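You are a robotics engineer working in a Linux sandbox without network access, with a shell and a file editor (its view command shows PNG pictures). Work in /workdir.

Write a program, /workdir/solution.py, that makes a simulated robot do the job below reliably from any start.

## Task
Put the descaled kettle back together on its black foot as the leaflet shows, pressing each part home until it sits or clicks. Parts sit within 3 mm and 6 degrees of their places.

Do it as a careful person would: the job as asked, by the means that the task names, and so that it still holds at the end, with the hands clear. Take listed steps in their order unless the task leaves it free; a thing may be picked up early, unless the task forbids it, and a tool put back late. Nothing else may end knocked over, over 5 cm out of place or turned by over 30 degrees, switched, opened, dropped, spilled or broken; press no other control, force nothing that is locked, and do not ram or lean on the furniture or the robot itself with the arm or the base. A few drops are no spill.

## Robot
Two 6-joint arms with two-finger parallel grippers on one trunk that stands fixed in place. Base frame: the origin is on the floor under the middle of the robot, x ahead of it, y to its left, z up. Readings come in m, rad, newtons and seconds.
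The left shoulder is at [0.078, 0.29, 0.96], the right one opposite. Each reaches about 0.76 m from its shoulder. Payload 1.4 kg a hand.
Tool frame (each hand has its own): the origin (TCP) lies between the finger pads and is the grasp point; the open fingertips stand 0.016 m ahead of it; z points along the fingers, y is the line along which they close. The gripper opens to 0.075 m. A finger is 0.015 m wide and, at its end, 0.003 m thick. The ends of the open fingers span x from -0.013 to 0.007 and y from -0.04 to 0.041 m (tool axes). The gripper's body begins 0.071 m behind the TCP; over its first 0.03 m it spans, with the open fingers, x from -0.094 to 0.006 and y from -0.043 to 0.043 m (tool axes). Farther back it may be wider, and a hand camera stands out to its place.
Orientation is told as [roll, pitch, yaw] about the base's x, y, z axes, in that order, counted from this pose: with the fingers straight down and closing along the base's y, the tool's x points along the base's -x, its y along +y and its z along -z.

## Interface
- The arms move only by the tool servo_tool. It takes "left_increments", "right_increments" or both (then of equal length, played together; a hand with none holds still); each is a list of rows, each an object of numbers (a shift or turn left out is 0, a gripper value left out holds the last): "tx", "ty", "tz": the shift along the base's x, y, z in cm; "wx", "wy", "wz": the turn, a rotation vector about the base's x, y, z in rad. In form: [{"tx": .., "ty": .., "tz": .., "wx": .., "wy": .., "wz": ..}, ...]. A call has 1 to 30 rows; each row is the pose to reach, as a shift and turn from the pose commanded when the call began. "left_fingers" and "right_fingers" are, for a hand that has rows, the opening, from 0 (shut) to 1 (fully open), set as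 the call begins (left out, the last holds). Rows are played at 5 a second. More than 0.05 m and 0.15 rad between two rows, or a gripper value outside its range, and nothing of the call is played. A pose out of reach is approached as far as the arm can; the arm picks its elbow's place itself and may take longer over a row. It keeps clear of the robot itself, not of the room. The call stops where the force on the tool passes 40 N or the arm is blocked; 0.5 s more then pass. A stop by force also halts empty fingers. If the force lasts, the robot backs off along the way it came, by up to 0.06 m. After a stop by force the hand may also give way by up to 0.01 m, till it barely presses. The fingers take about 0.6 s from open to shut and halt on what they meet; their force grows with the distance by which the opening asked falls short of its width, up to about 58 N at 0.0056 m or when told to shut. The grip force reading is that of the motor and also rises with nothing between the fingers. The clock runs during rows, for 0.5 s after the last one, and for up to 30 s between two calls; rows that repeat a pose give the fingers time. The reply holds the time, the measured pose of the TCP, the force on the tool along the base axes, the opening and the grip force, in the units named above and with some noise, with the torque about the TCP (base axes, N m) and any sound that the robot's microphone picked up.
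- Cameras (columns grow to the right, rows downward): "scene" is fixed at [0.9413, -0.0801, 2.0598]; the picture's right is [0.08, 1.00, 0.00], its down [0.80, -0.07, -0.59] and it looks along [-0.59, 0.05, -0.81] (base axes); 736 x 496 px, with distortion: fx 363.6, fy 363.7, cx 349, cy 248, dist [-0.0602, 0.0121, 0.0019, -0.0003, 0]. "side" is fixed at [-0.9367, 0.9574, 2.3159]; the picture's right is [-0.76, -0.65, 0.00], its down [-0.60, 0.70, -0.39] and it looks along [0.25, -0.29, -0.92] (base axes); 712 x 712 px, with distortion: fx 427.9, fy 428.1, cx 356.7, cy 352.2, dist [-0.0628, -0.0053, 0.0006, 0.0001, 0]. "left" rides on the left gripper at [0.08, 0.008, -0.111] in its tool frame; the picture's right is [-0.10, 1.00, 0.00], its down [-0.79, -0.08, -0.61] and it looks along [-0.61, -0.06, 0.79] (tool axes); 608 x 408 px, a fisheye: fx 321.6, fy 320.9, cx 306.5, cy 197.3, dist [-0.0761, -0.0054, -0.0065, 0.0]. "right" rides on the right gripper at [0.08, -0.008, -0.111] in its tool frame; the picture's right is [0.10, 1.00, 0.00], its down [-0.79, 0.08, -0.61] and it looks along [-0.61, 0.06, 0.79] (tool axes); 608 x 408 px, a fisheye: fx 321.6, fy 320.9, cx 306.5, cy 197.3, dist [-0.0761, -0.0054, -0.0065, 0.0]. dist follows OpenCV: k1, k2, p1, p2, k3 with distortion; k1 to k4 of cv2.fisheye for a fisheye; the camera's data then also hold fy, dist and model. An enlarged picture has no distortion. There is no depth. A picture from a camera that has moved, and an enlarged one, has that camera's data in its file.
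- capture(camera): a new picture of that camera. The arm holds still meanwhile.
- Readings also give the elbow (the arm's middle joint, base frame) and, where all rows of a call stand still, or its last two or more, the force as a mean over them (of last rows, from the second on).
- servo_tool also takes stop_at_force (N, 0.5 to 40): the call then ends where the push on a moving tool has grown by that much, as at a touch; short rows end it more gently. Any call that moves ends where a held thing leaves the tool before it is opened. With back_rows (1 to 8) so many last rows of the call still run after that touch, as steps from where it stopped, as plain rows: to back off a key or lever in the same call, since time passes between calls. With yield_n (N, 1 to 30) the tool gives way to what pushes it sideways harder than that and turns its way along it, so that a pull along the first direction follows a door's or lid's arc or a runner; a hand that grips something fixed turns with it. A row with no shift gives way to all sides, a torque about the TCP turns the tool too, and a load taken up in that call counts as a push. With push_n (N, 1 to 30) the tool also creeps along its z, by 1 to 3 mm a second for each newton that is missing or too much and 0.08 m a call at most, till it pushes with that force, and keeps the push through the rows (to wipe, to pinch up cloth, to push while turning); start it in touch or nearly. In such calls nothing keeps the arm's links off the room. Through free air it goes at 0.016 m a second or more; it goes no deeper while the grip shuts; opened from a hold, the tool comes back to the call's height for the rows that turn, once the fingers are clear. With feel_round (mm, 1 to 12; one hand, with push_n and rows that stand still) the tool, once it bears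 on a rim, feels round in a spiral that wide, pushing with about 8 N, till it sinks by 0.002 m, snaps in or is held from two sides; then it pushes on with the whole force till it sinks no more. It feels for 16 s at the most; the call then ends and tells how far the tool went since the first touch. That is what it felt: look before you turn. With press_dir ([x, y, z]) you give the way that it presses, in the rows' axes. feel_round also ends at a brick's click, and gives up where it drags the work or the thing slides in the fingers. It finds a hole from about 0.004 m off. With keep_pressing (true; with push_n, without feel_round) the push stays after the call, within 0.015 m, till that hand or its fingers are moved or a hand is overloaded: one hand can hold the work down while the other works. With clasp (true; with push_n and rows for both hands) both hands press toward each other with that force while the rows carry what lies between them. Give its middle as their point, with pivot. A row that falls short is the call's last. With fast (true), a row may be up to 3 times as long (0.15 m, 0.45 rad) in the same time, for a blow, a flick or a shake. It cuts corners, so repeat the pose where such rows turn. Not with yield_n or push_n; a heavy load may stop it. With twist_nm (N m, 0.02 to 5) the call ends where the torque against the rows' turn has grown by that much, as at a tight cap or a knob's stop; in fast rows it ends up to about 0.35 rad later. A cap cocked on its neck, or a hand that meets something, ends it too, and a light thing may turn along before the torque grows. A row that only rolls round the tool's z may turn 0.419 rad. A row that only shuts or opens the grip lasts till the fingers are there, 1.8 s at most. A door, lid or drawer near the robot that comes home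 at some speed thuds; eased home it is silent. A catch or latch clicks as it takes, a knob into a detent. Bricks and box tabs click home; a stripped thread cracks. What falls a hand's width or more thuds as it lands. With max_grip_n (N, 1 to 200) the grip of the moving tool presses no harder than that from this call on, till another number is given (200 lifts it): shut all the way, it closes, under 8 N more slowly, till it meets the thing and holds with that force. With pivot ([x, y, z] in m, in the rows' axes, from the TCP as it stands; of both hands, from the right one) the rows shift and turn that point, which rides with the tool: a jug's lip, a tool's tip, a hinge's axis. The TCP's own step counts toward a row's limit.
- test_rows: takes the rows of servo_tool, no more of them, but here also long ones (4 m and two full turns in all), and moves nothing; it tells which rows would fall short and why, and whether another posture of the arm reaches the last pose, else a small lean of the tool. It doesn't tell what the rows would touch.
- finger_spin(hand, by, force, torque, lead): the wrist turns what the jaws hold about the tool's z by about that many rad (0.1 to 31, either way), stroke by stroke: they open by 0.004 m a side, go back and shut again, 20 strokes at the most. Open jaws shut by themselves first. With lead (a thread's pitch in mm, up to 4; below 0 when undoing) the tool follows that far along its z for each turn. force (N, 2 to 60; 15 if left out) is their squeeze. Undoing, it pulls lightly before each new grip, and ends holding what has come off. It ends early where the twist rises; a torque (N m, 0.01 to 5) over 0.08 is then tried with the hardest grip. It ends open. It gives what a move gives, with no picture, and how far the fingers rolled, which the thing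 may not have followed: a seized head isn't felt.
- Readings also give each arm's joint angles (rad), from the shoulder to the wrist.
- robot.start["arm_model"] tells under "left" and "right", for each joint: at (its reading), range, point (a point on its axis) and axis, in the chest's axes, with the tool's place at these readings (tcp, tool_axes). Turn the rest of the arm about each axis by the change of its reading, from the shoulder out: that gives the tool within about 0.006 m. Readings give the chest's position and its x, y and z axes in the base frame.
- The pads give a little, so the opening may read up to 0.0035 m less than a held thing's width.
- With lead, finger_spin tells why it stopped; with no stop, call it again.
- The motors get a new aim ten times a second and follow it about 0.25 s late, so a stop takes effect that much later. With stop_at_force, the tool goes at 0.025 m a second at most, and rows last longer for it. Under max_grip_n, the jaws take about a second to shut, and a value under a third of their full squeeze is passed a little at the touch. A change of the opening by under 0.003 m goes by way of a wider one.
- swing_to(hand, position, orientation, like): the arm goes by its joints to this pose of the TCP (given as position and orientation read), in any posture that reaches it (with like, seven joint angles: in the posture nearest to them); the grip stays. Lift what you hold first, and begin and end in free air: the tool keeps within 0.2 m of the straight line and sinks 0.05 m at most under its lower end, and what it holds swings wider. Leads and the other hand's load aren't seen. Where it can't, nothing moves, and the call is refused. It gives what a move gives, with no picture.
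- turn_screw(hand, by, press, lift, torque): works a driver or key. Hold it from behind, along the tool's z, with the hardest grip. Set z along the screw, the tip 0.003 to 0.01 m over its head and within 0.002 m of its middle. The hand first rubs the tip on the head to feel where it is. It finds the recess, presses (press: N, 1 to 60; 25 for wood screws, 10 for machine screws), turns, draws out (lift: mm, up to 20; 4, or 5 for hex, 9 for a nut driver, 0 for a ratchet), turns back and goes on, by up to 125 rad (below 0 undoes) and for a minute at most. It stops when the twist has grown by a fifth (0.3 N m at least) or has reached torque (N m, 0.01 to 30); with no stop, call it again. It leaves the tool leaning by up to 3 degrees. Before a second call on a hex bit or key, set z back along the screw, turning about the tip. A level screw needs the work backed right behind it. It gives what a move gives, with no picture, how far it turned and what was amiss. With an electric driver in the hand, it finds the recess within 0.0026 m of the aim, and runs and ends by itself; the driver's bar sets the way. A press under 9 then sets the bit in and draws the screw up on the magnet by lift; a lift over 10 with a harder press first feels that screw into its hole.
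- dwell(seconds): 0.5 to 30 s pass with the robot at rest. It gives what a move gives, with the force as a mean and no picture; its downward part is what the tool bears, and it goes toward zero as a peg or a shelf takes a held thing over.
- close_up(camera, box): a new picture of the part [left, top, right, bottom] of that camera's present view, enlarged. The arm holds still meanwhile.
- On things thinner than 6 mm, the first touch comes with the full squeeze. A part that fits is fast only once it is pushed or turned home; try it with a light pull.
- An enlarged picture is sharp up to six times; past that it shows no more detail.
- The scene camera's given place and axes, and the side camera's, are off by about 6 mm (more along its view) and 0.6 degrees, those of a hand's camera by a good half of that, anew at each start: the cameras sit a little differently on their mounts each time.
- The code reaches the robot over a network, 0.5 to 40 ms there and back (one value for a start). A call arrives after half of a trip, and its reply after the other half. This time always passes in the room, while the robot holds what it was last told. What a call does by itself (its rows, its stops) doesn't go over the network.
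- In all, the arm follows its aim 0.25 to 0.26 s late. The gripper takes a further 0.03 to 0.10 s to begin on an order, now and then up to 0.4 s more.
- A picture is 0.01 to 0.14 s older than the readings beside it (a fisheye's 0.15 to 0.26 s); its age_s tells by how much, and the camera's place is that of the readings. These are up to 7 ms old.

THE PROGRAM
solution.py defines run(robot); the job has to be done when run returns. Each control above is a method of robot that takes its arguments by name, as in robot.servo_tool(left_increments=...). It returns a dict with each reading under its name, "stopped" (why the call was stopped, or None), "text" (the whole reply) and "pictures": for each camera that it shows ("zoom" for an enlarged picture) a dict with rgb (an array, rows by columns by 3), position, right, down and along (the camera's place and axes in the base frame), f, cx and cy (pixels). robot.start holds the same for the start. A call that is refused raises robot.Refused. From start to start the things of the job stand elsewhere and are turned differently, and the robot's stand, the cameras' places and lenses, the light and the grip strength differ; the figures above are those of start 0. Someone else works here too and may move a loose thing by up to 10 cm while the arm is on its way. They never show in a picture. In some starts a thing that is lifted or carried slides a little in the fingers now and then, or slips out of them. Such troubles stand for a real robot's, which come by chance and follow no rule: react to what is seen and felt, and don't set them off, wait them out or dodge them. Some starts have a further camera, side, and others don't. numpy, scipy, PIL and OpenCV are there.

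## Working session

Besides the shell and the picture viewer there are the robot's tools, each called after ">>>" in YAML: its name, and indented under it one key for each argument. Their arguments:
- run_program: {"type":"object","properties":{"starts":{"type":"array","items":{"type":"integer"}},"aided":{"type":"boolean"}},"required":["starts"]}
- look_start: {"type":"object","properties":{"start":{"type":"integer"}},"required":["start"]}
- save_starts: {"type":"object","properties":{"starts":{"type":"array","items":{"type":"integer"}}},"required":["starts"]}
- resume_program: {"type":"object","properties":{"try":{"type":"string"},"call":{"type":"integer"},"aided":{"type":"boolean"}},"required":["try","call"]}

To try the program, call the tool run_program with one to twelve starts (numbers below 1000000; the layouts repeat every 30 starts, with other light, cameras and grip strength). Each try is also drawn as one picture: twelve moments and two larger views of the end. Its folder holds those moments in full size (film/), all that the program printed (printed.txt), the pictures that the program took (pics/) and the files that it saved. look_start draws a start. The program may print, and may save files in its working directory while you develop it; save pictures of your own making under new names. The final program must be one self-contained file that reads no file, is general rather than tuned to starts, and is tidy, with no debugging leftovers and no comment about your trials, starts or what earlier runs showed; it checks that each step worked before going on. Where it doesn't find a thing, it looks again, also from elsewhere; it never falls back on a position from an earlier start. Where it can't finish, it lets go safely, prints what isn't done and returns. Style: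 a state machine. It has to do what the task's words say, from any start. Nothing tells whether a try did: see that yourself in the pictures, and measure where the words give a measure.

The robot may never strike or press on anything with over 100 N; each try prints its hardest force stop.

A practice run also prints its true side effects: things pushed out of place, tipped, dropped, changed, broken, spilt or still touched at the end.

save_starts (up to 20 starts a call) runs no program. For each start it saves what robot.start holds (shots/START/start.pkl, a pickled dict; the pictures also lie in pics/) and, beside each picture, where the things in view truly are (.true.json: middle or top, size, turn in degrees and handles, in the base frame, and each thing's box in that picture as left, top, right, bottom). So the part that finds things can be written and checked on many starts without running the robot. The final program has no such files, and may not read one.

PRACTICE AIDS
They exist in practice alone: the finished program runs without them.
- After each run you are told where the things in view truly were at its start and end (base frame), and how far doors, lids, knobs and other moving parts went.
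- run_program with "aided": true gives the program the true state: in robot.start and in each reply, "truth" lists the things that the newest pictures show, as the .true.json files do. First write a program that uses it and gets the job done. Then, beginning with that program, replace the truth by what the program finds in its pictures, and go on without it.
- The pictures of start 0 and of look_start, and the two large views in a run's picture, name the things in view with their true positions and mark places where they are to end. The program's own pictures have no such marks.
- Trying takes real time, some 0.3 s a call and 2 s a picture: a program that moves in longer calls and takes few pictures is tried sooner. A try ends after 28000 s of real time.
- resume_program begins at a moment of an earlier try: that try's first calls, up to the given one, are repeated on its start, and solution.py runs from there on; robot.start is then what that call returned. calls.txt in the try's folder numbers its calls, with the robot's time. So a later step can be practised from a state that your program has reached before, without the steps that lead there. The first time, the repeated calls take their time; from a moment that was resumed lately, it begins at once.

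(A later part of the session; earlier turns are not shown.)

```bash
cd /workdir && cat src/j_room.py src/k_plan.py src/l_eyes.py
```

```text
# ------------------------------------------------------ clearance and routes

ROUGH_HAND = np.vstack([PALM_BALLS[:16:5] + (0, 0, 0, 0.02), PALM_BALLS[3:13:3] + (0, 0, 0, 0.02), PALM_BALLS[16:],
                        np.array([(x, y, z, r) for y in (-42, 0, 42) for x, z, r in ((-3, 0, 22), (-18, -35, 32), (-62, -52, 32))]) * MM])


def load_balls(shape, local):
    """Spheres on the skin of a part that rides with the tool."""
    points = carry(local, shape.skin[shape.skin_rank < 160 / len(shape.skin)])
    return np.column_stack([points, np.full(len(points), 0.06 * shape.radius)])


class Room:
    """All that one arm has to keep clear of, as it stands now."""

    WALL = -0.32
    LEAFLET_SLOPE = 0.35
    FAR = 0.016

    def __init__(self, bench, arm, bodies=None, partner=None):
        """By default it holds the parts that are in no hand, and the other arm where it is."""
        self.bench, self.arm = bench, arm
        self.bodies = bench.lying if bodies is None else bodies
        holders = bench.rack.shape.skin[bench.rack.shape.skin[:, 2] > (BOARD[2] + 1) * MM]
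        points = np.vstack([carry(bench.rack.T, holders)] + [carry(body.T, body.shape.skin) for body in self.bodies])
        self.fine = cKDTree(points)
        self.coarse = cKDTree(points[np.unique(np.round(points / 0.007), axis=0, return_index=True)[1]])
        other = bench.other(arm)
        centres, radii = other.balls(np.array([other.q] if partner is None else partner), ROUGH_HAND)
        stands = [each.chain.points[0] * (1, 1, 0) + EZ * z for each in bench.arms for z in (0.8, 0.87, 0.94)]
        trunk = [(-0.02, 0, z) for z in (0.8, 0.9, 1.0, 1.1, 1.2)]
        self.centres = np.vstack([centres.reshape(-1, 3), trunk, stands])
        self.radii = np.r_[np.tile(radii, len(centres)), [0.11] * len(trunk), [0.06] * len(stands)]
        self.movers = len(self.radii) - len(stands) - len(trunk)

    def gaps(self, centres, radii, far=FAR):
        """The least free distance about each set of spheres, told only up to some way off."""
        gaps = centres[..., 2] - self.bench.ground(centres, 0.7 * radii + MM)
        small = radii < 0.008
        for tree, group in ((self.fine, small), (self.coarse, ~small)):
            if group.any():
                near = tree.query(centres[..., group, :], distance_upper_bound=radii[group].max() + far)[0]
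                gaps[..., group] = np.minimum(gaps[..., group], near)
        x, y, z = np.moveaxis(carry(inv(self.bench.rack.T), centres), -1, 0)
        leaflet = np.maximum(Bench.LEAFLET_CORNER[0] + self.LEAFLET_SLOPE * z - x, y - Bench.LEAFLET_CORNER[1])
        return np.minimum((np.minimum(gaps, np.minimum(y - self.WALL, leaflet)) - radii).min(-1), far)

    def clearance(self, q, riders, far=FAR):
        """The same for the whole arm in some postures, with spheres that ride with its tool."""
        centres, radii = self.arm.balls(q, riders)
        large = np.flatnonzero((radii > 0.012) | (np.arange(len(radii)) % 6 == 0))
        apart = np.linalg.norm(centres[..., large, None, :] - self.centres, axis=-1) - self.radii - radii[large, None]
        apart[..., large >= len(riders), self.movers:] = far
        return np.minimum(self.gaps(centres, radii, far), apart.min((-1, -2)))

    def _ways(self, end, first, last):
        """Lists of postures from the arm's own to another, by ever higher and wider detours."""
        arm = self.arm
        levels = [0] + [level for level in np.arange(0.80, 1.12, 0.025) if level > min(first[2], last[2])]
        detours = [(max(level - first[2], 0) + max(level - last[2], 0) + (0 if aside is None else 0.02 + abs(aside)), level, aside)
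                   for level in levels for aside in (None, 0, -0.06, 0.06, -0.12, 0.12)]
        for _, level, aside in sorted(detours, key=lambda detour: detour[0]):
            rise, sink = (arm.displaced(q, EZ * max(level - place[2], 0)) for q, place in ((arm.q, first), (end, last)))
            corners = [rise] if level > first[2] else []
            if aside is not None:
                middle = (rise + sink) / 2
                corners.append(arm.displaced(middle, np.array([aside, 0, max(level - arm.pose_at(middle)[2, 3], 0)])))
            yield corners + ([sink] if level > last[2] else []) + [end]

    def route(self, end, riders):
        """Postures that lead the arm to another one: as low as is safe, and with no load over the open jug."""
        arm = self.arm
        first, last = (arm.pose_at(q)[:3, 3] for q in (arm.q, end))
        at_ends = np.clip(self.clearance(np.array([arm.q, end]), riders), (-0.02, -MM), 6 * MM) - 1.5 * MM
        open_tops = [body.T[:2, 3] for body in self.bodies if arm.held and body.kind.name == "jug"
                     and min(norm(body.T[:2, 3] - place[:2]) for place in (first, last)) > 0.06]
        best = (np.inf, None)
        for number, corners in enumerate(self._ways(end, first, last)):
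            if best[0] <= 0.15 * MM * number:
                break
            path = np.vstack([np.linspace(a, b, 2 + int(arm.distance(a, b) / 0.012)) for a, b in zip([arm.q, *corners], corners)])
            places = arm.pose_at(path)[:, :2, 3]
            away = np.linalg.norm(places[:, None] - (first[:2], last[:2]), axis=2)
            free = self.clearance(path, riders)
            if (free >= np.minimum((at_ends + 0.03 * away).min(1), 5 * MM)).all():
                lack = (np.minimum((at_ends + 0.15 * away).min(1), 0.013) - free).clip(0).max()
                over = sum((np.linalg.norm(places - top, axis=1) < np.minimum(0.06 + 0.2 * away.min(1), 0.08)).any() for top in open_tops)
                best = min(best, (lack + (0.15 * number + 6 * over) * MM, corners), key=lambda route: route[0])
        return best[1]


# ---------------------------------------------------------------- planning

BACK_OFF = 0.03
HAND_CORNERS = np.array([(7, 3, 16), (-6, 3, 16), (-90, 24, -50), (7, 24, -50), (96, 0, -98), (103, 0, -114)]) * MM

# A hold at one end of a move: the part's pose, the tool's, the jaws' opening there, the empty
# hand's way off, and the height that is free for the full hand.
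Stop = namedtuple("Stop", "part tool opening way_off rise")
Move = namedtuple("Move", "cost arm grasp source target")


class Station:
    """Poses in which a part is taken up or set down, and what each grasp costs an arm in each.

    The costs start as lower bounds; clearance is checked only for the holds that get a chance.
    """

    def __init__(self, room, kind, poses, rise, gaps, extra=0.0):
        self.room, self.kind, self.poses, self.rise, self.gaps = room, kind, np.asarray(poses), rise, gaps
        self.rise = np.broadcast_to(rise, len(self.poses))
        self.stops = {}
        ups = self.poses[:, None, 2, None] @ kind.tools
        half = np.array([grasp.width for grasp in kind.grasps])[:, None] / 2 + HAND_CORNERS[:, 1]
        lowest = (ups[..., 3] + ups[..., 0] * HAND_CORNERS[:, 0] - np.abs(ups[..., 1]) * half + ups[..., 2] * HAND_CORNERS[:, 2]).min(-1)
        rows, columns = np.nonzero((lowest > TABLE_TOP) & (ups[..., 0, 2] < 0.2))
        tools = self.poses[rows] @ kind.tools[columns]
        ends = np.array([tools, shifted(tools, -BACK_OFF * tools[:, :3, 2]), shifted(tools, np.outer(self.rise[rows], EZ))])
        margin = room.arm.solve(ends)[1].min(0)
        tilt = np.arccos(np.clip(-tools[:, 2, 2], -1, 1))
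        self.costs = np.full(lowest.shape, np.inf)
        self.costs[rows, columns] = np.where(margin > 0.07, 0.8 * tilt ** 2 + 1.5 * np.exp(-margin / 0.15) + 0.1 * np.exp(-margin), np.inf)
        self.costs += np.reshape(extra, (-1, 1))

    def check(self, row, column):
        """Put a hold's clearance into its cost."""
        grasp, arm = self.kind.grasps[column], self.room.arm
        tool, best = self.poses[row] @ grasp.tool, (np.inf, None)

        def clearance(opening, shifts):
            return self.room.clearance(arm.solve(np.array([shifted(tool, shift) for shift in shifts]))[0], hand_balls(opening), 6 * MM).min()

        def own_clearance(opening, shifts):
            balls = hand_balls(opening)
            centres = carry(grasp.tool, balls[:, :3]) + (np.array(shifts) @ self.poses[row][:3, :3])[:, None]
            return (self.kind.tree.query(centres, distance_upper_bound=0.04)[0] - balls[:, 3]).min()

        carried = clearance(grasp.width + 2 * min(self.gaps), [np.zeros(3)])
        if carried > MM:
            carried = clearance(grasp.width, np.outer(np.linspace(0, self.rise[row], 2 + int(self.rise[row] / 0.01)), EZ))
        for number, way in enumerate((-tool[:3, 2], EZ) if carried > MM else ()):
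            shifts = np.outer(np.linspace(0, BACK_OFF, 5), way)
            for rank, gap_ in enumerate(self.gaps):
                opening = min(grasp.width + 2 * gap_, WIDEST)
                if 0.3 * (rank + number) < best[0] and own_clearance(opening, shifts) > 0.5 * gap_ - 0.5 * MM:
                    free = min(carried, clearance(opening, shifts))
                    cost = 0.3 * (rank + number) + 2.5 * max(0, 1 - free / (4.5 * MM)) ** 2
                    if free > MM and cost < best[0]:
                        best = cost, Stop(self.poses[row], tool, opening, way * BACK_OFF, self.rise[row])
        self.costs[row, column] += best[0]
        self.stops[row, column] = best[1]


def best_move(source, target, limit=9.0):
    """The cheapest grasp that serves at two stations of the same arm, if one is below a limit."""
    kind = source.kind
    while True:
        totals = source.costs.min(0) + target.costs.min(0) + kind.penalties
        column = int(totals.argmin())
        if totals[column] >= limit:
            return None
        holds = [(station, (int(station.costs[:, column].argmin()), column)) for station in (source, target)]
        unchecked = [(station, hold) for station, hold in holds if hold not in station.stops]
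        if not unchecked:
            return Move(totals[column], source.room.arm, kind.grasps[column], *[station.stops[hold] for station, hold in holds])
        unchecked[0][0].check(*unchecked[0][1])


class Planner:
    """Chooses arm and grasp for one part, and a stop on the table where one grasp will not do."""

    TAKING = np.array([7, 4.5, 2.8]) * MM
    LEAVING = np.array([4, 2.2]) * MM

    def __init__(self, bench, part, future=()):
        """The future bodies are ones that will stand in the way by the time that the part is moved."""
        self.bench, self.part, self.kind = bench, part, part.kind
        self.others = [body for body in bench.lying if part not in body.line()] + list(future)
        self.rooms = [Room(bench, arm, self.others, [bench.other(arm).parked]) for arm in bench.arms]
        self.sources = self.taking(part.T, 0.036 if self.kind.name in ("pipe", "gauge") else 0.022)

    def taking(self, T, rise=0.022):
        return [Station(room, self.kind, T @ self.kind.spins, rise, self.TAKING) for room in self.rooms]

    def leaving(self, poses, extra=0.0):
        return [Station(room, self.kind, poses, 0.018, self.LEAVING, extra) for room in self.rooms]

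    def seating(self, goal):
        kind = self.kind
        drops = np.repeat(kind.drops, kind.turns)
        poses = shifted(np.tile(goal @ kind.spins, (len(kind.drops), 1, 1)), np.outer(drops, EZ))
        return [Station(room, kind, poses, kind.entry + 0.012 - drops, self.LEAVING, 40 * drops) for room in self.rooms]

    @staticmethod
    def between(sources, targets, limit=9.0):
        best = None
        for source, target in zip(sources, targets):
            best = best_move(source, target, best.cost if best else limit) or best
        return best

    def free_spots(self, count, keep_off=()):
        """Level places with room about them, in good reach; keep_off lists points to stay away from."""
        bench, radius = self.bench, self.kind.shape.radius
        spots = np.array(list(itertools.product(np.arange(0.26, 0.56, 0.015), np.arange(-0.48, 0.48, 0.015), [0.0])))
        spots[:, 2] = bench.ground(spots)
        spots = spots[bench.in_zone(spots, radius + 0.025) & (bench.ground(spots, radius + 5 * MM) == bench.ground(spots, -radius - 5 * MM))]
        things = np.vstack([self.rooms[0].coarse.data, *keep_off])
        space = cKDTree(things[:, :2]).query(spots[:, :2])[0] - radius
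        high = things[things[:, 2] > TABLE_TOP + 0.04]
        if len(high):
            space = np.minimum(space, 0.5 * (cKDTree(high[:, :2]).query(spots[:, :2])[0] - radius))
        reach = np.max([np.linalg.norm((spots - arm.chain.points[0])[:, :2], axis=1) for arm in bench.arms], axis=0)
        costs = np.where(space > 0.008, 3 * np.exp(-space / 0.02) + np.clip((reach - 0.44) / 0.1, 0, 1) + 3 * np.abs(spots[:, 0] - 0.38), np.inf)
        chosen = []
        while len(chosen) < count and np.isfinite(costs).any():
            chosen.append(spots[costs.argmin()])
            costs[np.linalg.norm(spots - chosen[-1], axis=1) < 0.11] = np.inf
        return chosen

    def to_goal(self, goal):
        """The next move toward a part's seat, and whether it ends there."""
        seats = self.seating(goal)
        direct = self.between(self.sources, seats)
        if direct and direct.cost < 4.5:
            return direct, True
        detour = self.by_way_of_table(seats, direct.cost - 1.5 if direct else 14)
        if detour or direct:
            return detour or direct, not detour
        return self.aside([rest for rest in self.kind.rests if rest[2, 2] > self.part.T[2, 2] + 0.2] or self.kind.rests), False

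    def on_table(self, rest, spot):
        turns = self.kind.turns if abs(rest[2, 2]) > 0.99 else 1
        return [upright(*spot, yaw) @ rest for yaw in np.arange(0, 360 / turns, 30) * DEG]

    def by_way_of_table(self, seats, limit):
        """The first of two moves that together bring the part to its seat."""
        best = None
        for spot in self.free_spots(6):
            for rest in self.kind.rests:
                poses = self.on_table(rest, spot)
                if not self.between(self.sources, self.leaving(np.concatenate([T @ self.kind.spins for T in poses])), limit):
                    continue
                for T in poses:
                    second = self.between(self.taking(T), seats, limit)
                    first = second and self.between(self.sources, self.leaving(T @ self.kind.spins), limit - second.cost)
                    if first:
                        best, limit = first, first.cost + second.cost - 0.3
            if best and limit < 5:
                break
        return best

    def aside(self, rests, keep_off=()):
        """A move that sets the part down on any free spot, in the first of some rests that can be reached."""
        spots = self.free_spots(8, keep_off)
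        for rest in rests if spots else ():
            poses = np.concatenate([T @ self.kind.spins for spot in spots for T in self.on_table(rest, spot)])
            move = self.between(self.sources, self.leaving(poses, np.linspace(0, 1, len(poses))))
            if move:
                return move
        return None


# ------------------------------------------------------------- close looks

CUBE = np.vstack([np.eye(3), -np.eye(3)])


def around(body, margin):
    """Points that frame a body with a margin."""
    skin = body.shape.skin[body.shape.skin_rank < 80 / len(body.shape.skin)]
    return (carry(body.T, skin)[:, None] + CUBE * margin).reshape(-1, 3)


class Look:
    """Enlarged pictures from one or both hands, and the poses that they put right."""

    REACHES = (4, 2.5, 1.5, 0.9, 0.6)

    def __init__(self, bench, arms, points):
        self.bench, self.tools = bench, [arm.tool for arm in arms]
        self.pictures = [arm.picture(points) for arm in arms]

    def fit(self, bodies, free, reaches=REACHES, priors=None):
        """Fit some frames and the hands' own slop; the frames keep what has been learnt of them."""
        priors = (priors or [frame.local for frame in free]) + [np.eye(4)] * len(self.tools)
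        _, covariance = fit(self.pictures, bodies, self.bench.screens, free + self.tools, reaches, priors)
        for i, frame in enumerate(free):
            frame.covariance = covariance[6 * i:6 * i + 6, 6 * i:6 * i + 6]

    def verdict(self, body):
        return verdict(self.pictures, body, self.bench.screens)


def vantages(bench, worker, postures, focus, bodies):
    """Postures in which the other hand sees some bodies from another side than the working one, best first."""
    helper = bench.other(worker)
    sight = unit(focus - worker.camera.T[:3, 3])
    choices = []
    for azimuth, elevation in itertools.product(np.arange(0, 360, 20) * DEG, np.array([12, 28, 44, 60]) * DEG):
        way = rot(EZ * azimuth) @ rot(EY * elevation) @ EX
        level = rot(EZ * azimuth) @ rot(EY * (elevation - 66 * DEG)) @ FINGERS_DOWN
        settings = list(itertools.product((0.22, 0.27, 0.32, 0.38), np.array([0, -45, 45, -90, 90]) * DEG))
        tools = [pose(rot(way * roll) @ level, focus - way * distance) @ pose(None, -helper.camera.local[:3, 3]) for distance, roll in settings]
        joints, margins = helper.solve(np.array(tools))
        if margins.max() > 0.1:
            worth = norm(np.cross(way, sight)) * np.prod([0.1 + share_seen(body, focus - 0.3 * way, bench.lying + bodies + worker.hand) for body in bodies])
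            choices += [(worth * (1 - 0.1 * abs(roll)) / math.sqrt(distance), q)
                        for (distance, roll), q, margin in zip(settings, joints, margins) if margin > 0.1]
    room = Room(bench, helper, bench.known, postures)
    for _, q in sorted(choices, key=lambda choice: -choice[0]):
        if room.clearance(q, ROUGH_HAND, 0.03) > 0.02:
            yield q


def share_seen(body, eye, screens):
    points = carry(body.T, body.shape.skin[body.shape.skin_from(carry(inv(body.T), eye), 150)])
    hidden = [screen.shape.hides(carry(inv(screen.T), eye), carry(inv(screen.T), points)) for screen in screens
              if screen is not body and norm(screen.middle - body.middle) < 0.25]
    return 1 - np.any(hidden, axis=0).mean() if len(points) else 0.0
```

```bash
cd /workdir && cat src/m_skills.py src/y_dev.py /tmp/e.py v.py; cat dev.py
```

```text
# ------------------------------------------------------------------ skills

class Lost(Setback):
    """A part is not where it was believed to be."""

    def __init__(self, part):
        super().__init__(f"the {part.name} is not where it was thought to be")
        self.part = part


def travel(bench, arm, q, width=None):
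    """Take an arm, with what it holds, to a posture by a free way."""
    riders = [hand_balls(arm.width if width is None else width)]
    if arm.held:
        riders += [load_balls(body.shape, inv(arm.tool.T) @ body.T) for body in bench.known if arm.tool in body.line()]
    corners = Room(bench, arm).route(q, np.vstack(riders))
    if corners is None:
        raise Setback(f"there is no free way for the {arm.name} arm")
    arm.sweep(corners, width)


def park(bench, arm):
    if norm(arm.q - arm.parked) > 0.15:
        travel(bench, arm, arm.parked)


class Handling:
    """One part's move by one arm: take it up, then set it down or fit it."""

    SEEN = 0.3
    GRIP = 30

    def __init__(self, bench, part, move):
        self.bench, self.part, self.move, self.arm = bench, part, move, move.arm
        self.watchers = [self.arm]

    def _go(self, T, width=None):
        travel(self.bench, self.arm, self.arm.within_limits(self.arm.solve(T)[0]), width)

    def _tool_for(self, T):
        return T @ inv(self.part.local)

    def _see_loose(self, spread_mm):
        part = self.part
        look = Look(self.bench, [self.arm], around(part, 0.012))
        part.covariance = into(part.T, doubt((spread_mm, spread_mm, 0.7), (1.5, 1.5, 1.5 * spread_mm)))
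        before = part.T
        look.fit([part], [part], Look.REACHES)
        print('  loose', look.n, '%.2f' % look.verdict(part), gap(before, part.T)[0] / MM, gap(before, part.T)[1] / DEG, 'slop', self.arm.tool.local[:3, 3] / MM)

    def _see_held(self):
        part = self.part
        look = Look(self.bench, [self.arm], around(part, 0.012))
        before = part.local
        look.fit([part], [part])
        print('  held', look.n, '%.2f' % look.verdict(part), gap(before, part.local)[0] / MM, gap(before, part.local)[1] / DEG)

    def _grip_doubt(self, mm, degrees):
        """Covariance of the held part for a slide in the plane of the pads and a turn about the pinch."""
        back = inv(self.part.local)
        A = np.kron(np.eye(2), back[:3, :3])
        A[:3, 3:] = skew(carry(back, (0, 0, 0.007))) @ back[:3, :3]
        return A @ doubt(np.array([1, 0.3, 1]) * mm, np.array([0.5, 1, 0.5]) * degrees) @ A.T

    def take(self):
        arm, part, stop = self.arm, self.part, self.move.source
        hold = inv(part.T) @ stop.tool
        park(self.bench, self.bench.other(arm))
        self._go(shifted(stop.tool, stop.way_off), stop.opening)
        self._see_loose(2.5)
        arm.settle(shifted(part.T @ hold, 0.6 * stop.way_off), tolerance=MM)
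        arm.settle(part.T @ hold, tolerance=0.8 * MM)
        self._see_loose(1)
        arm.settle(part.T @ hold, tolerance=0.8 * MM)
        arm.set_fingers(0.0, max_grip_n=self.GRIP)
        arm.set_fingers(None)
        print('  grip %.1f of %.1f' % (arm.width / MM, self.move.grasp.width / MM), arm.reply[arm.name + '_grasp_force'])
        part.parent, arm.held = arm.tool, part
        part.local = nudged(np.eye(4), offset(arm.tool.T, part.local @ hold) * (1, 0, 1, 0, 1, 0)) @ inv(hold)
        part.covariance = self._grip_doubt(1, 2.5)
        arm.glide(shifted(arm.tool.T, EZ * stop.rise))
        self._see_held()

    def let_go(self):
        arm, stop = self.arm, self.move.target
        self.part.hang(None)
        arm.held = None
        arm.set_fingers(stop.opening)
        arm.glide(shifted(arm.tool.T, stop.way_off))

    def set_down(self):
        arm, part, stop = self.arm, self.part, self.move.target
        target = stop.tool @ inv(self.move.source.tool) @ self.first
        self._go(shifted(self._tool_for(target), EZ * stop.rise))
        arm.settle(shifted(self._tool_for(target), EZ * 5 * MM), tolerance=1.5 * MM)
        arm.glide(shifted(self._tool_for(target), -EZ * MM), 3 * MM, free=False)
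        self.let_go()
        self._see_loose(2.5)

    def bring(self):
        arm, part, stop = self.arm, self.part, self.move.target
        goal = part.goal_near(stop.tool @ part.local)
        self._go(shifted(self._tool_for(goal), EZ * (part.kind.entry + 0.012)))
        postures = arm.solve(np.array([arm.tool.T, stop.tool, shifted(stop.tool, stop.way_off)]))[0]
        helper = self.bench.other(arm)
        for q in itertools.islice(vantages(self.bench, arm, postures, part.T[:3, 3], [part, part.host]), 3):
            travel(self.bench, helper, q, WIDEST)
            self.watchers.append(helper)
            break
        for host in part.host.line():
            host.covariance = doubt((2, 2, 0.3), (0.1, 0.1, 1.5)) if host.parent is None else doubt(0.4, 0.5)
        self._see_fit()

    def miss(self):
        """Shift and turn from the part's seat to where it is."""
        return gap(self.part.goal_near(self.part.T), self.part.T)

    def _see_fit(self, loose=1.0):
        part, hosts = self.part, self.part.host.line()
        look = Look(self.bench, self.watchers, np.vstack([around(part, 0.008), around(part.host, 0.005)]))
        part.covariance = part.covariance + (self._grip_doubt(0.3 * loose, 0.7 * loose) if self.arm.held else doubt(loose, loose))
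        hosts[-1].covariance = hosts[-1].covariance + doubt((0.3 * loose, 0.3 * loose, 0), (0, 0, 0.3 * loose))
        look.fit([part] + hosts, [part] + hosts)
        print('  fit', look.n, '%.2f %.2f' % (look.verdict(part), look.verdict(part.host)), self.miss()[0] / MM, self.miss()[1] / DEG, 'slop', self.arm.tool.local[:3, 3] / MM, 'F', self.arm.force[2])

    def line_up(self):
        arm, part = self.arm, self.part
        for _ in range(4):
            arm.settle(shifted(self._tool_for(part.goal_near(part.T)), EZ * (part.kind.entry + 4 * MM)), part.local[:3, 3])
            self._see_fit()
            shift, turn = self.miss()
            if norm(shift[:2]) < 0.6 * MM and norm(turn) < 1.2 * DEG:
                break

    def lower(self, height, force):
        arm, part = self.arm, self.part
        path = arm.line_to(shifted(self._tool_for(part.goal_near(part.T)), EZ * height), 2.5 * MM)
        lead = arm.lead(-EZ * force, part.T[:3, 3])
        arm.follow(path, free=False, leads=lead)
        self._see_fit(2)


# ---- dev only
import pickle, os, sys, time, glob, traceback
np.set_printoptions(precision=2, suppress=True, linewidth=200)
class Spy:
    def __init__(s, r, n=0): s.r = r; s.n = n; s.start = r.start; s.Refused = r.Refused; s.t = 0; s.truth = {}
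    def __getattr__(s, k):
        def f(**kw):
            s.n += 1
            o = getattr(s.r, k)(**kw)
            s.t = o.get('time_s', s.t)
            for t in o.get('truth') or []: s.truth[t['name']] = t
            if k == 'servo_tool':
                extra = [l for l in o['text'].split('\n') if not l.startswith(('left_', 'right_', 'time_s', 'chest', 'truth')) and 'allow a turn' not in l]
                extra = ' | '.join(extra)
                if extra not in SEEN or o['stopped'] or 'ound' in extra: print('   [%d] %s' % (s.n, extra[:300]))
                SEEN.add(extra)
            return o
        return f
SEEN = set()
def frames_of(b):
    F = {'rack': b.boards[0], 'board': b.boards[1]}
    F.update({p.name: p for p in b.parts})
    for a in b.arms: F.update({a.name + k: f for k, f in dict(flange=a.flange, tool=a.tool, camera=a.camera, f0=a.fingers[0], f1=a.fingers[1]).items()})
    return F
PLAIN = (int, float, bool, str, np.ndarray, np.floating, np.bool_, type(None), Counter)
def state_of(b):
    F = frames_of(b); N = {id(f): k for k, f in F.items()}
    S = {k: ({x: v for x, v in vars(f).items() if isinstance(v, PLAIN) and x not in ('seat', 'parent', 'shape', 'host')}, N.get(id(f.parent))) for k, f in F.items()}
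    A = [({x: v for x, v in vars(a).items() if isinstance(v, PLAIN) and x != 'held'}, {k: v for k, v in a.reply.items() if k != 'pictures'}, a.held and a.held.name) for a in b.arms]
    return pickle.loads(pickle.dumps((S, A)))
def restore(b, st):
    F = frames_of(b)
    for k, (v, par) in st[0].items(): vars(F[k]).update(v); F[k].parent = F.get(par)
    for a, (v, r, h) in zip(b.arms, st[1]): vars(a).update(v); a.reply = r; a.held = F.get(h)
def save(b, tag, **more):
    print('== %s  call %d  t %.0f cpu %.0f' % (tag, b.robot.n, b.robot.t, time.process_time()), flush=True)
    pickle.dump((state_of(b), more), open('state_%d.pkl' % b.robot.n, 'wb'))
def resume(robot, run, call):
    spy = Spy(robot, call); spy.start = pickle.load(open('/workdir/runs/%s/start.pkl' % run, 'rb'))
    pickle.dump(spy.start, open('start.pkl', 'wb'))
    b = Bench(spy); st, more = pickle.load(open('/workdir/runs/%s/state_%d.pkl' % (run, call), 'rb')); restore(b, st)
    return b, more
def fresh(robot):
    pickle.dump(robot.start, open('start.pkl', 'wb'))
    return Bench(Spy(robot))
_look = Look.__init__; _fit = Look.fit
def look_init(s, bench, arms, *a, **k):
    _look(s, bench, arms, *a, **k); s.n = bench.robot.n; s.names = [x.name for x in arms]; s.before = state_of(bench); dump(s, [])
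def dump(s, bodies):
    pics = [(n, cv2.imencode('.jpg', p.levels[0], [1, 95, cv2.IMWRITE_JPEG_SAMPLING_FACTOR, cv2.IMWRITE_JPEG_SAMPLING_FACTOR_444])[1], vars(p.lens)) for n, p in zip(s.names, s.pictures)]
    pickle.dump(dict(pics=pics, before=s.before, after=state_of(s.bench), bodies=[getattr(b, 'name', 'rack') for b in bodies], truth=s.bench.robot.truth), open('look_%04d.pkl' % s.n, 'wb'))
def look_fit(s, bodies, *a, **k):
    r = _fit(s, bodies, *a, **k); dump(s, bodies); return r
Look.__init__ = look_init; Look.fit = look_fit

def mv(m):
    if not m: return 'NONE'
    t=lambda s:'%.0f/%.0f'%(math.acos(np.clip(-s.tool[2,2],-1,1))/DEG,(s.opening-m.grasp.width)*500)
    return '%s%.1f[%s %s] pinch %s pad %s'%(m.arm.name[0],m.cost,t(m.source),t(m.target),m.grasp.point/MM,carry(inv(m.grasp.tool),m.grasp.point)/MM)
def H(b,p,m):
    print(p.name,mv(m));h=Handling(b,p,m);h.first=p.T;return h

VERBOSE = [0]
_glide = Arm.glide
def glide(a, T, *x, **k):
    _glide(a, T, *x, **k)
    if VERBOSE[0]: print('    glide', gap(T, a.tool.T)[0] / MM, gap(T, a.tool.T)[1] / DEG, 'tip %.1f' % ((carry(a.tool.T, (0, 0, .016))[2] - TABLE_TOP) / MM), 'Fz', a.force[2], 'bias', (a.bias * 1e3).round(0), 'fr', (a.friction * 1e3).round(1))
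Arm.glide = glide

def fitit(b,p,steps=((0,0),(0,3),(0,8),(0,15),(0,0))):
    h=H(b,p,Planner(b,p).to_goal(p.goal)[0]);h.take();h.bring();h.line_up()
    for z,f in steps: print(z,f,end='');h.lower(z,f)
    h.let_go();h._see_fit();p.hang(p.host);p.seated=True
    park(b,b.other(h.arm));save(b,p.name)
def run(robot):
    b,_=resume(robot,'011_start0',94);P={p.name:p for p in b.parts};VERBOSE[0]=1
    fitit(b,P['control block']);VERBOSE[0]=0
    fitit(b,P['first thermostat'])
exec(open('/workdir/dev.py').read())
show(sys.argv[1],[int(x) for x in sys.argv[2:] if '=' not in x],**{x.split('=')[0]:eval(x.split('=')[1]) for x in sys.argv[2:] if '=' in x})
import os
os.environ.setdefault('OPENBLAS_NUM_THREADS','1');os.environ.setdefault('OMP_NUM_THREADS','1')
import sys,pickle,time,glob,json
for f in sorted(glob.glob('/workdir/src/[a-w]_*.py')): exec(compile(open(f).read(),f,'exec'))
sys.path.insert(0,'/workdir')
from tools import tile,gam,truth,plot
np.set_printoptions(precision=2,suppress=True,linewidth=200)
NAMES={'kettle foot':'foot','control block':'block','heating plate':'plate','seal ring':'seal','limescale filter':'filter','steam pipe':'pipe','water gauge':'gauge','thermostat':'thermostat','steel jug':'jug','kettle handle':'handle','switch block':'switch','pilot lens':'lens','rocker cap':'cap','dished lid':'lid','lid knob':'knob'}
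def draw(pic,bodies,screens=(),g=0.6,crop=True,size=480,flip=True):
    im=gam(pic.levels[0][:,:,::-1],g);bodies=[b for b in bodies if pic.faces(b)]
    P_,_,w=outline_of(pic,bodies,list(screens),3) if bodies else (np.zeros((0,3)),0,[]);u=pic.pixels(P_)
    lo,hi=(np.maximum(u.min(0)-20,0).astype(int),np.minimum(u.max(0)+20,pic.lens.size).astype(int)) if crop and len(u) else (np.zeros(2,int),pic.lens.size)
    im=im[lo[1]:hi[1],lo[0]:hi[0]];k=size/max(im.shape[:2]);im=cv2.resize(im,None,fx=k,fy=k,interpolation=cv2.INTER_CUBIC)
    for (x,y),ww in zip((u-lo+.5)*k-.5,w):
        x,y=int(round(x)),int(round(y))
        if 0<=y<im.shape[0] and 0<=x<im.shape[1]: im[y,x]=(0,255,0) if ww==1 else (255,255,0)
    return np.ascontiguousarray(im[::-1,::-1]) if flip else im
def bench_of(s):
    class R: start=pickle.load(open(f'/workdir/shots/{s}/start.pkl','rb'))
    b=Bench(R);S=pickle.load(open(f'/workdir/runs/009_start{s}/state.pkl','rb'))
    for B,T in zip(b.boards,S['boards']): B.local=T
    for p in b.parts: p.local=S['parts'][p.name];p.known=True
    for a,e,m in zip(b.arms,S['errors'],S['mounts']): a.errors=e;a.camera.local=m;a.q=a.parked;a.flange.local=a.pose_at(a.q)
    return b
def mv(m):
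    if not m: return 'NONE'
    t=lambda s:'%.0f/%.0f'%(math.acos(np.clip(-s.tool[2,2],-1,1))/DEG,(s.opening-m.grasp.width)*500)
    return '%s%.1f[%s %s]'%(m.arm.name[0],m.cost,t(m.source),t(m.target))
def dimfit(V,makers,groups,reaches=(2,1.5,1,.7,.5),fixed=(),sig=1.5,spacing=4):
    """V: dict of dims; makers: {key: fn()->Shape}; groups: list of dict(items=[(picture,body,screens)], free=[frames], priors); body.key names its maker."""
    names=[k for k in V if k not in fixed];x0=np.array([V[k] for k in names],float);K=len(names)
    for g in groups: g.setdefault('priors',[f.local for f in g['free']])
    def assign(S):
        for g in groups:
            for _,b,scr in g['items']:
                for x in [b]+list(scr):
                    if getattr(x,'key',None) in S: x.shape=S[x.key]
    for reach in reaches:
        S={};DC={}
        for key,mk in makers.items():
            s0=S[key]=mk();ds=[]
            for k in names:
                for e in (1e-4,-1e-4):
                    V[k]+=e;s=mk();V[k]-=e
                    if len(s.core)==len(s0.core) and np.abs(s.core-s0.core).max()<1e-5: ds.append(((s.core-s0.core)/e,(s.rounding-s0.rounding)/e));break
                else: ds.append((0*s0.core,0*s0.rounding))
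            DC[key]=np.array([d[0] for d in ds]),np.array([d[1] for d in ds])
        assign(S)
        for g in groups: g['m']=[m for m in (Match(p,b,sc,reach*MM,spacing) for p,b,sc in g['items'] if p.faces(b)) if m.count]
        for slack in (.6,.45,.3,.2,.15):
            H0=np.eye(K)/sig**2;g0=(np.array([V[k] for k in names])-x0)/sig**2;back=[]
            for g in groups:
                F=g['free'];n=K+6*len(F);H=np.zeros((n,n));r=np.zeros(n)
                H[K:,K:]=np.linalg.inv(linalg.block_diag(*[f.covariance for f in F]));r[K:]=H[K:,K:]@np.concatenate([offset(p,f.local) for p,f in zip(g['priors'],F)])
                for m in g['m']:
                    pts,gr,res,w=m.pulls(slack);J=np.zeros((m.count,n));b=m.body;T=b.T
                    if getattr(b,'key',None) in DC:
                        out=b.shape.contour(carry(inv(T),m.picture.eye),m.index)[1];dc,dr=DC[b.key]
                        J[:,:K]=((dc[:,m.index]+dr[:,m.index,None]*out)*(gr@T[:3,:3])).sum(2).T
                    for j,f in enumerate(F):
                        sg=(f in b.line())-(f in m.picture.frame.line())
                        if sg: J[:,K+6*j:K+6*j+6]=sg*levers(f,pts,gr)
                    H+=(J.T*w)@J;r+=J.T@(w*res)
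                Hi=np.linalg.inv(H[K:,K:]);H0+=H[:K,:K]-H[:K,K:]@Hi@H[K:,:K];g0+=r[:K]-H[:K,K:]@Hi@r[K:];back.append((Hi,H[K:,:K],r[K:]))
            st=-np.linalg.solve(H0,g0)
            for k,d in zip(names,st): V[k]+=float(d)
            for key,s in S.items(): s.core=s.core+np.tensordot(st,DC[key][0],1);s.rounding=s.rounding+st@DC[key][1]
            for g,(Hi,B,r) in zip(groups,back):
                d=-Hi@(r+B@st)
                for j,f in enumerate(g['free']): f.local=nudged(f.local,d[6*j:6*j+6])
    sd=np.sqrt(np.diag(np.linalg.inv(H0)))
    print(', '.join('%s=%.2f%s'%(k,V[k],'?' if s>.4 else '') for k,s in zip(names,sd)),'|',' '.join('%.0f'%(100*score([m for m in g['m'] if getattr(m.body,'key',None) in S])) for g in groups))
    assign({k:mk() for k,mk in makers.items()})
_src=open('/workdir/src/y_dev.py').read();exec(_src[_src.index('def frames_of'):_src.index('def save')])
_K={};_mk=make_kinds
def make_kinds():
    if not _K: _K.update(_mk())
    return _K
def rundir(run): return glob.glob(f'/workdir/runs/{run}*')[0]
def bench_at(run,call=None,st=None):
    class R: start=pickle.load(open(rundir(run)+'/start.pkl','rb'))
    b=Bench(R);restore(b,st or pickle.load(open(rundir(run)+f'/state_{call}.pkl','rb'))[0]);b.P={p.name:p for p in b.parts};b.robot=None
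    for a in b.arms: a.robot=None
    return b
def load_look(run,n,when='after'):
    D=pickle.load(open(rundir(run)+'/look_%04d.pkl'%n,'rb'));b=bench_at(run,st=D[when]);pics=[]
    for name,j,l in D['pics']:
        a=[a for a in b.arms if a.name==name][0];d=dict(rgb=cv2.imdecode(j,1),f=l['focal'][0],fy=l['focal'][1],cx=l['centre'][0],cy=l['centre'][1],model=l['model'],dist=l['dist'])
        pics.append(Picture(d,a.camera,a.white))
    b.truth=D['truth']
    return b,pics,[b.P.get(k,b.rack) for k in D['bodies']]
def show(run,ns,cols=4,size=450,when='after',crop=False,bare=False):
    ims=[]
    for n in ns:
        b,pics,bodies=load_look(run,n,when)
        for p in pics:
            im=draw(p,[] if bare else bodies,b.screens,size=size,crop=crop);cv2.putText(im,str(n),(4,16),0,.5,(0,0,255),2);ims.append(im)
    cv2.imwrite('/tmp/a.png',tile(ims,min(cols,len(ims)),(size,size)))
```

View /workdir/start0/pics/000_scene.png

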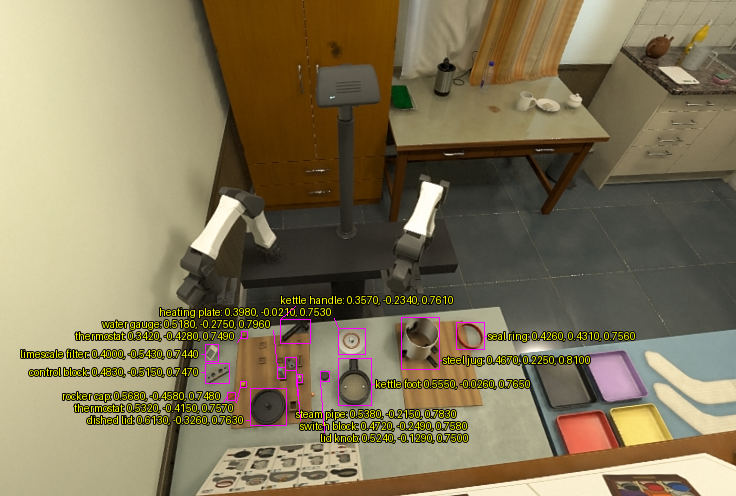

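```bash
cd /workdir && ls runs runs/012_start0 | head -80; tail -5 runs/012_start0/calls.txt; head -3 runs/012_start0/calls.txt; tail -60 runs/012_start0/printed.txt | cut -c1-200; cat tools.py
```

```text
runs:
002_start0
003_start3
004_start0
004_start4
004_start6
005_start0
006_start0
007_start0
007_start4
008_start1
009_start0
009_start10
009_start12
009_start14
009_start17
009_start18
009_start3
009_start5
009_start6
009_start9
010_start0
011_start0
012_start0
013_start0
014_start0

runs/012_start0:
calls.txt
film
film.png
look_0097.pkl
look_0106.pkl
look_0111.pkl
look_0117.pkl
look_0121.pkl
look_0124.pkl
look_0127.pkl
look_0130.pkl
look_0133.pkl
look_0136.pkl
look_0139.pkl
look_0143.pkl
look_0147.pkl
look_0152.pkl
look_0161.pkl
look_0167.pkl
look_0173.pkl
look_0177.pkl
look_0180.pkl
look_0183.pkl
look_0186.pkl
look_0189.pkl
look_0192.pkl
look_0196.pkl
pics
printed.txt
solution.py
start.pkl
state_145.pkl
state_198.pkl
194 292.1 s servo_tool
195 292.1 s close_up
196 292.2 s close_up
197 299.0 s servo_tool
198 300.2 s servo_tool
1 4.2 s servo_tool
2 7.3 s servo_tool
3 7.4 s close_up
control block r2.1[1/7 0/4] pinch [0. 0. 8.] pad [ 0.  0. 11.]
   [95] 
  loose 97 0.83 [-2.01 -0.66 -0.13] [ 0.14 -0.84  0.24] slop [-0.14  0.73 -0.61]
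    glide [-3.59  1.05 -4.29] [ 0.24  1.02 -0.11] tip 16.2 Fz 0.1 bias [ 1.  1. -3. -1. -5. -1.] fr [ 4.2 10.5  8.   4.   5.1  6.5]
    glide [ 0.91  0.54 -2.33] [ 0.31 -0.2   0.06] tip 18.2 Fz -1.2 bias [ 1. -2. -3.  3.  0.  0.] fr [ 4.2 11.1  8.   3.4  4.5  6.3]
    glide [-2.4   2.01 -2.12] [0.57 0.53 0.06] tip 18.4 Fz -2.0 bias [ 1. -4. -5.  0.  2.  1.] fr [ 4.2 11.7  7.6  2.9  5.   6.6]
    glide [ 1.61 -1.36  0.88] [-0.28 -0.25 -0.14] tip 21.4 Fz -1.4 bias [ 1. -5.  2.  0.  1. -0.] fr [ 4.2 11.9  7.   2.8  4.6  6.2]
    glide [-1.7   0.82 -0.89] [ 0.11  0.25 -0.06] tip 19.6 Fz -1.2 bias [ 1. -3. -6.  0.  1. -1.] fr [ 4.2 11.5  6.4  2.8  4.7  6.3]
    glide [ 2.88 -1.76  5.37] [-0.44 -0.68  0.28] tip 7.9 Fz 1.6 bias [ 1.  1. -1.  0.  1.  1.] fr [ 4.2 12.1  7.   2.9  4.7  5.7]
    glide [-0.64  1.02 -1.  ] [ 0.09 -0.01 -0.14] tip 1.5 Fz 2.0 bias [  1.   2. -10.   6.   1.   0.] fr [ 4.2 12.6  6.4  2.3  4.7  5.3]
    glide [-0.91  0.37  0.04] [0.05 0.31 0.06] tip 2.6 Fz 0.0 bias [ 1.  2. -8.  3. -0.  0.] fr [ 4.2 12.3  6.   1.7  4.4  5.2]
  loose 106 0.85 [-0.29 -0.15 -0.15] [ 0.01 -0.22 -0.18] slop [-0.02  0.73 -0.69]
    glide [0.62 0.2  0.03] [-0.13  0.18 -0.01] tip 2.4 Fz -0.4 bias [-0. -0. -1. -2. -2. -1.] fr [ 4.5 12.9  6.6  2.3  4.9  4.9]
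  grip 29.6 of 30.0 27.2
    glide [-1.93  1.07 -4.03] [0.19 0.31 0.  ] tip 20.1 Fz -2.4 bias [ -0.  -2. -10.   7.  -2.  -1.] fr [ 4.5 13.3  7.2  2.9  4.9  4.9]
  held 111 0.79 [ 0.77  0.04 -1.27] [ 0.09  0.05 -0.31]
  fit 117 0.66 0.60 [-0.38  0.95 28.96] [ 0.14 -0.1  -1.22] slop [-0.62 -0.41 -0.6 ] F 1.6
    glide [0.3  0.25 0.95] [ 0.05 -0.17 -0.16] tip 32.4 Fz 0.6 bias [-1.  0. -4.  1. -1. -3.] fr [ 4.4 13.9  7.5  3.3  4.1  5.2]
    glide [-0.04 -0.14  0.76] [ 0.02 -0.12  0.13] tip 32.2 Fz 0.6 bias [-1.  2. -5.  4. -3. -2.] fr [ 4.4 14.4  7.9  3.9  4.7  4.9]
  fit 121 0.57 0.62 [ 1.37 -0.34 18.89] [-0.23 -0.29  0.34] slop [-1.63 -0.24 -0.78] F 0.6
    glide [-0.01  0.03  0.23] [-0.02  0.    0.25] tip 31.7 Fz -0.8 bias [-1.  2. -4.  4. -3.  0.] fr [ 4.4 14.4  8.   4.   4.7  5.5]
  fit 124 0.63 0.61 [-0.52  0.18 17.94] [0.01 0.16 0.15] slop [-1.14 -0.22 -0.62] F -0.8
0 0  fit 127 0.44 0.61 [-0.36  0.16  0.89] [-0.07  0.08 -0.21] slop [-1.53  0.47 -2.  ] F 1.5
0 3  fit 130 0.44 0.62 [-0.24 -0.06  0.75] [-0.13  0.04 -0.05] slop [-1.46  0.13 -2.35] F 6.3
0 8  fit 133 0.45 0.62 [-0.13 -0.13  0.46] [-0.23 -0.27 -0.24] slop [-1.84  0.5  -3.35] F 10.1
0 15  fit 136 0.44 0.62 [-0.08 -0.14  0.41] [-0.45 -0.47 -0.21] slop [-1.71  0.38 -4.49] F 17.0
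0 0  fit 139 0.43 0.62 [-0.1  -0.07  0.86] [-0.15  0.29 -0.07] slop [-1.11  0.24 -1.62] F 1.7
    glide [-1.36 -1.08 -2.03] [-0.32  0.39 -0.01] tip 41.9 Fz -1.9 bias [-1. -1. -4.  4. -3.  0.] fr [ 4.4 15.   8.   4.   4.7  5.5]
  fit 143 0.83 0.62 [-0.2  -0.03  0.6 ] [-0.15 -0.32  0.3 ] slop [-1.78 -0.27 -1.13] F -1.9
== control block  call 145  t 229 cpu 5
first thermostat r0.7[7/7 0/4] pinch [ 0.  0. 14.] pad [ 0.  0. 11.]
  loose 147 0.82 [-2.47 -0.71  0.4 ] [-1.28  6.32  0.03] slop [-0.42  0.23  1.99]
  loose 152 0.72 [-0.44  0.09  0.4 ] [-0.16  0.6  -0.  ] slop [-1.   -0.06  1.85]
  grip 17.8 of 19.0 28.8
  held 161 0.46 [-2.15  0.12 -0.07] [-0.01 -0.13  0.03]
  fit 167 0.72 0.81 [-7.76 -2.05 19.31] [-0.74 -0.25 -0.  ] slop [-0.38  0.86 -0.3 ] F 0.7
  fit 173 0.84 0.81 [-1.23 -0.56 10.99] [-0.04  0.26 -0.  ] slop [-0.51 -0.05  0.69] F -1.9
  fit 177 0.84 0.81 [ 0.1   0.48 12.09] [ 0.09  0.08 -0.  ] slop [-0.28  0.08  1.  ] F -1.8
0 0  fit 180 0.72 0.77 [ 0.21 -0.    1.44] [-0.1   0.02 -0.  ] slop [-0.11  0.28 -0.24] F 0.4
0 3  fit 183 0.73 0.78 [-0.04  0.15  0.12] [ 0.08  0.08 -0.  ] slop [ 0.21  0.31 -0.63] F 5.9
0 8  fit 186 0.74 0.78 [-0.    0.12  0.1 ] [-0.02 -0.09  0.  ] slop [ 0.48  0.29 -0.88] F 8.7
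0 15  fit 189 0.74 0.81 [-0.05  0.16  0.12] [ 0.05  0.09 -0.  ] slop [ 0.89  1.49 -3.11] F 18.4
0 0  fit 192 0.79 0.78 [-0.05  0.17  0.22] [ 0.16  0.13 -0.  ] slop [-0.23 -0.34  0.63] F -0.2
  fit 196 0.77 0.82 [0.04 0.03 0.04] [ 0.01  0.16 -0.  ] slop [ 0.66 -0.75  0.62] F -2.4
== first thermostat  call 198  t 300 cpu 12
import json,glob,pickle,numpy as np,cv2
def truth(s):
    out={}
    best=[]
    for f in glob.glob(f'shots/{s}/pics/*.true.json'):
        for t in json.load(open(f))['things']:
            k=(t['name'],tuple(t['centre']))
            out[k]=t
    return list(out.values())
def tile(ims,cols,size=None):
    ims=[cv2.imread(i) if isinstance(i,str) else i for i in ims]
    if size is None: size=(ims[0].shape[1],ims[0].shape[0])
    o=[]
    for i in ims:
        s=min(size[0]/i.shape[1],size[1]/i.shape[0])
        j=cv2.resize(i,None,fx=s,fy=s,interpolation=cv2.INTER_AREA if s<1 else cv2.INTER_CUBIC)[:size[1],:size[0]]
        k=np.zeros((size[1],size[0],3),np.uint8);k[:j.shape[0],:j.shape[1]]=j;o.append(k)
    while len(o)%cols:o.append(np.zeros_like(o[0]))
    return np.vstack([np.hstack(o[i:i+cols]) for i in range(0,len(o),cols)])
def gam(f,g=0.65):
    i=cv2.imread(f) if isinstance(f,str) else f
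    return ((i/255.)**g*255).astype(np.uint8)
def zs(run,ns,cols,size=(500,500),g=0.65,flip=True,out='/tmp/a.png'):
    ims=[gam(glob.glob(f'runs/{run}/pics/{n:03d}_*.png')[0],g) for n in ns]
    if flip: ims=[i[::-1,::-1] for i in ims]
    cv2.imwrite(out,tile(ims,cols,size))
def zs(run,ns,cols,size=(500,500),g=0.65,flip=True,out='/tmp/a.png'):
    log=pickle.load(open(f'runs/{run}/log.pkl','rb'))
    ims=[gam(list(log[n][2]['pictures'].values())[0]['rgb'][:,:,::-1],g) for n in ns]
    if flip: ims=[i[::-1,::-1] for i in ims]
    cv2.imwrite(out,tile(ims,cols,size))
def plot(series,size=(300,260),title=''):
    im=np.full((size[1],size[0],3),255,np.uint8)
    A=np.vstack([np.c_[x,y] for x,y in series]);lo,hi=A.min(0),A.max(0)+1e-9
    cols=[(200,0,0),(0,0,220),(0,150,0),(0,0,0),(200,0,200),(0,160,200)]
    f=lambda p:np.c_[10+(p[:,0]-lo[0])/(hi[0]-lo[0])*(size[0]-20),size[1]-20-(p[:,1]-lo[1])/(hi[1]-lo[1])*(size[1]-40)].astype(np.int32)
    z=f(np.zeros((1,2)))[0];cv2.line(im,(0,z[1]),(size[0],z[1]),(200,200,200));cv2.line(im,(z[0],0),(z[0],size[1]),(200,200,200))
    for (x,y),c in zip(series,cols):
        p=f(np.c_[x,y]);cv2.polylines(im,[p],False,c,1,cv2.LINE_AA)
        for q in p: cv2.circle(im,tuple(map(int,q)),2,c,-1)
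    cv2.putText(im,title,(5,12),0,.4,(0,0,0));cv2.putText(im,'x %.3g..%.3g y %.3g..%.3g'%(lo[0],hi[0],lo[1],hi[1]),(5,size[1]-5),0,.4,(0,0,0))
    return im
```

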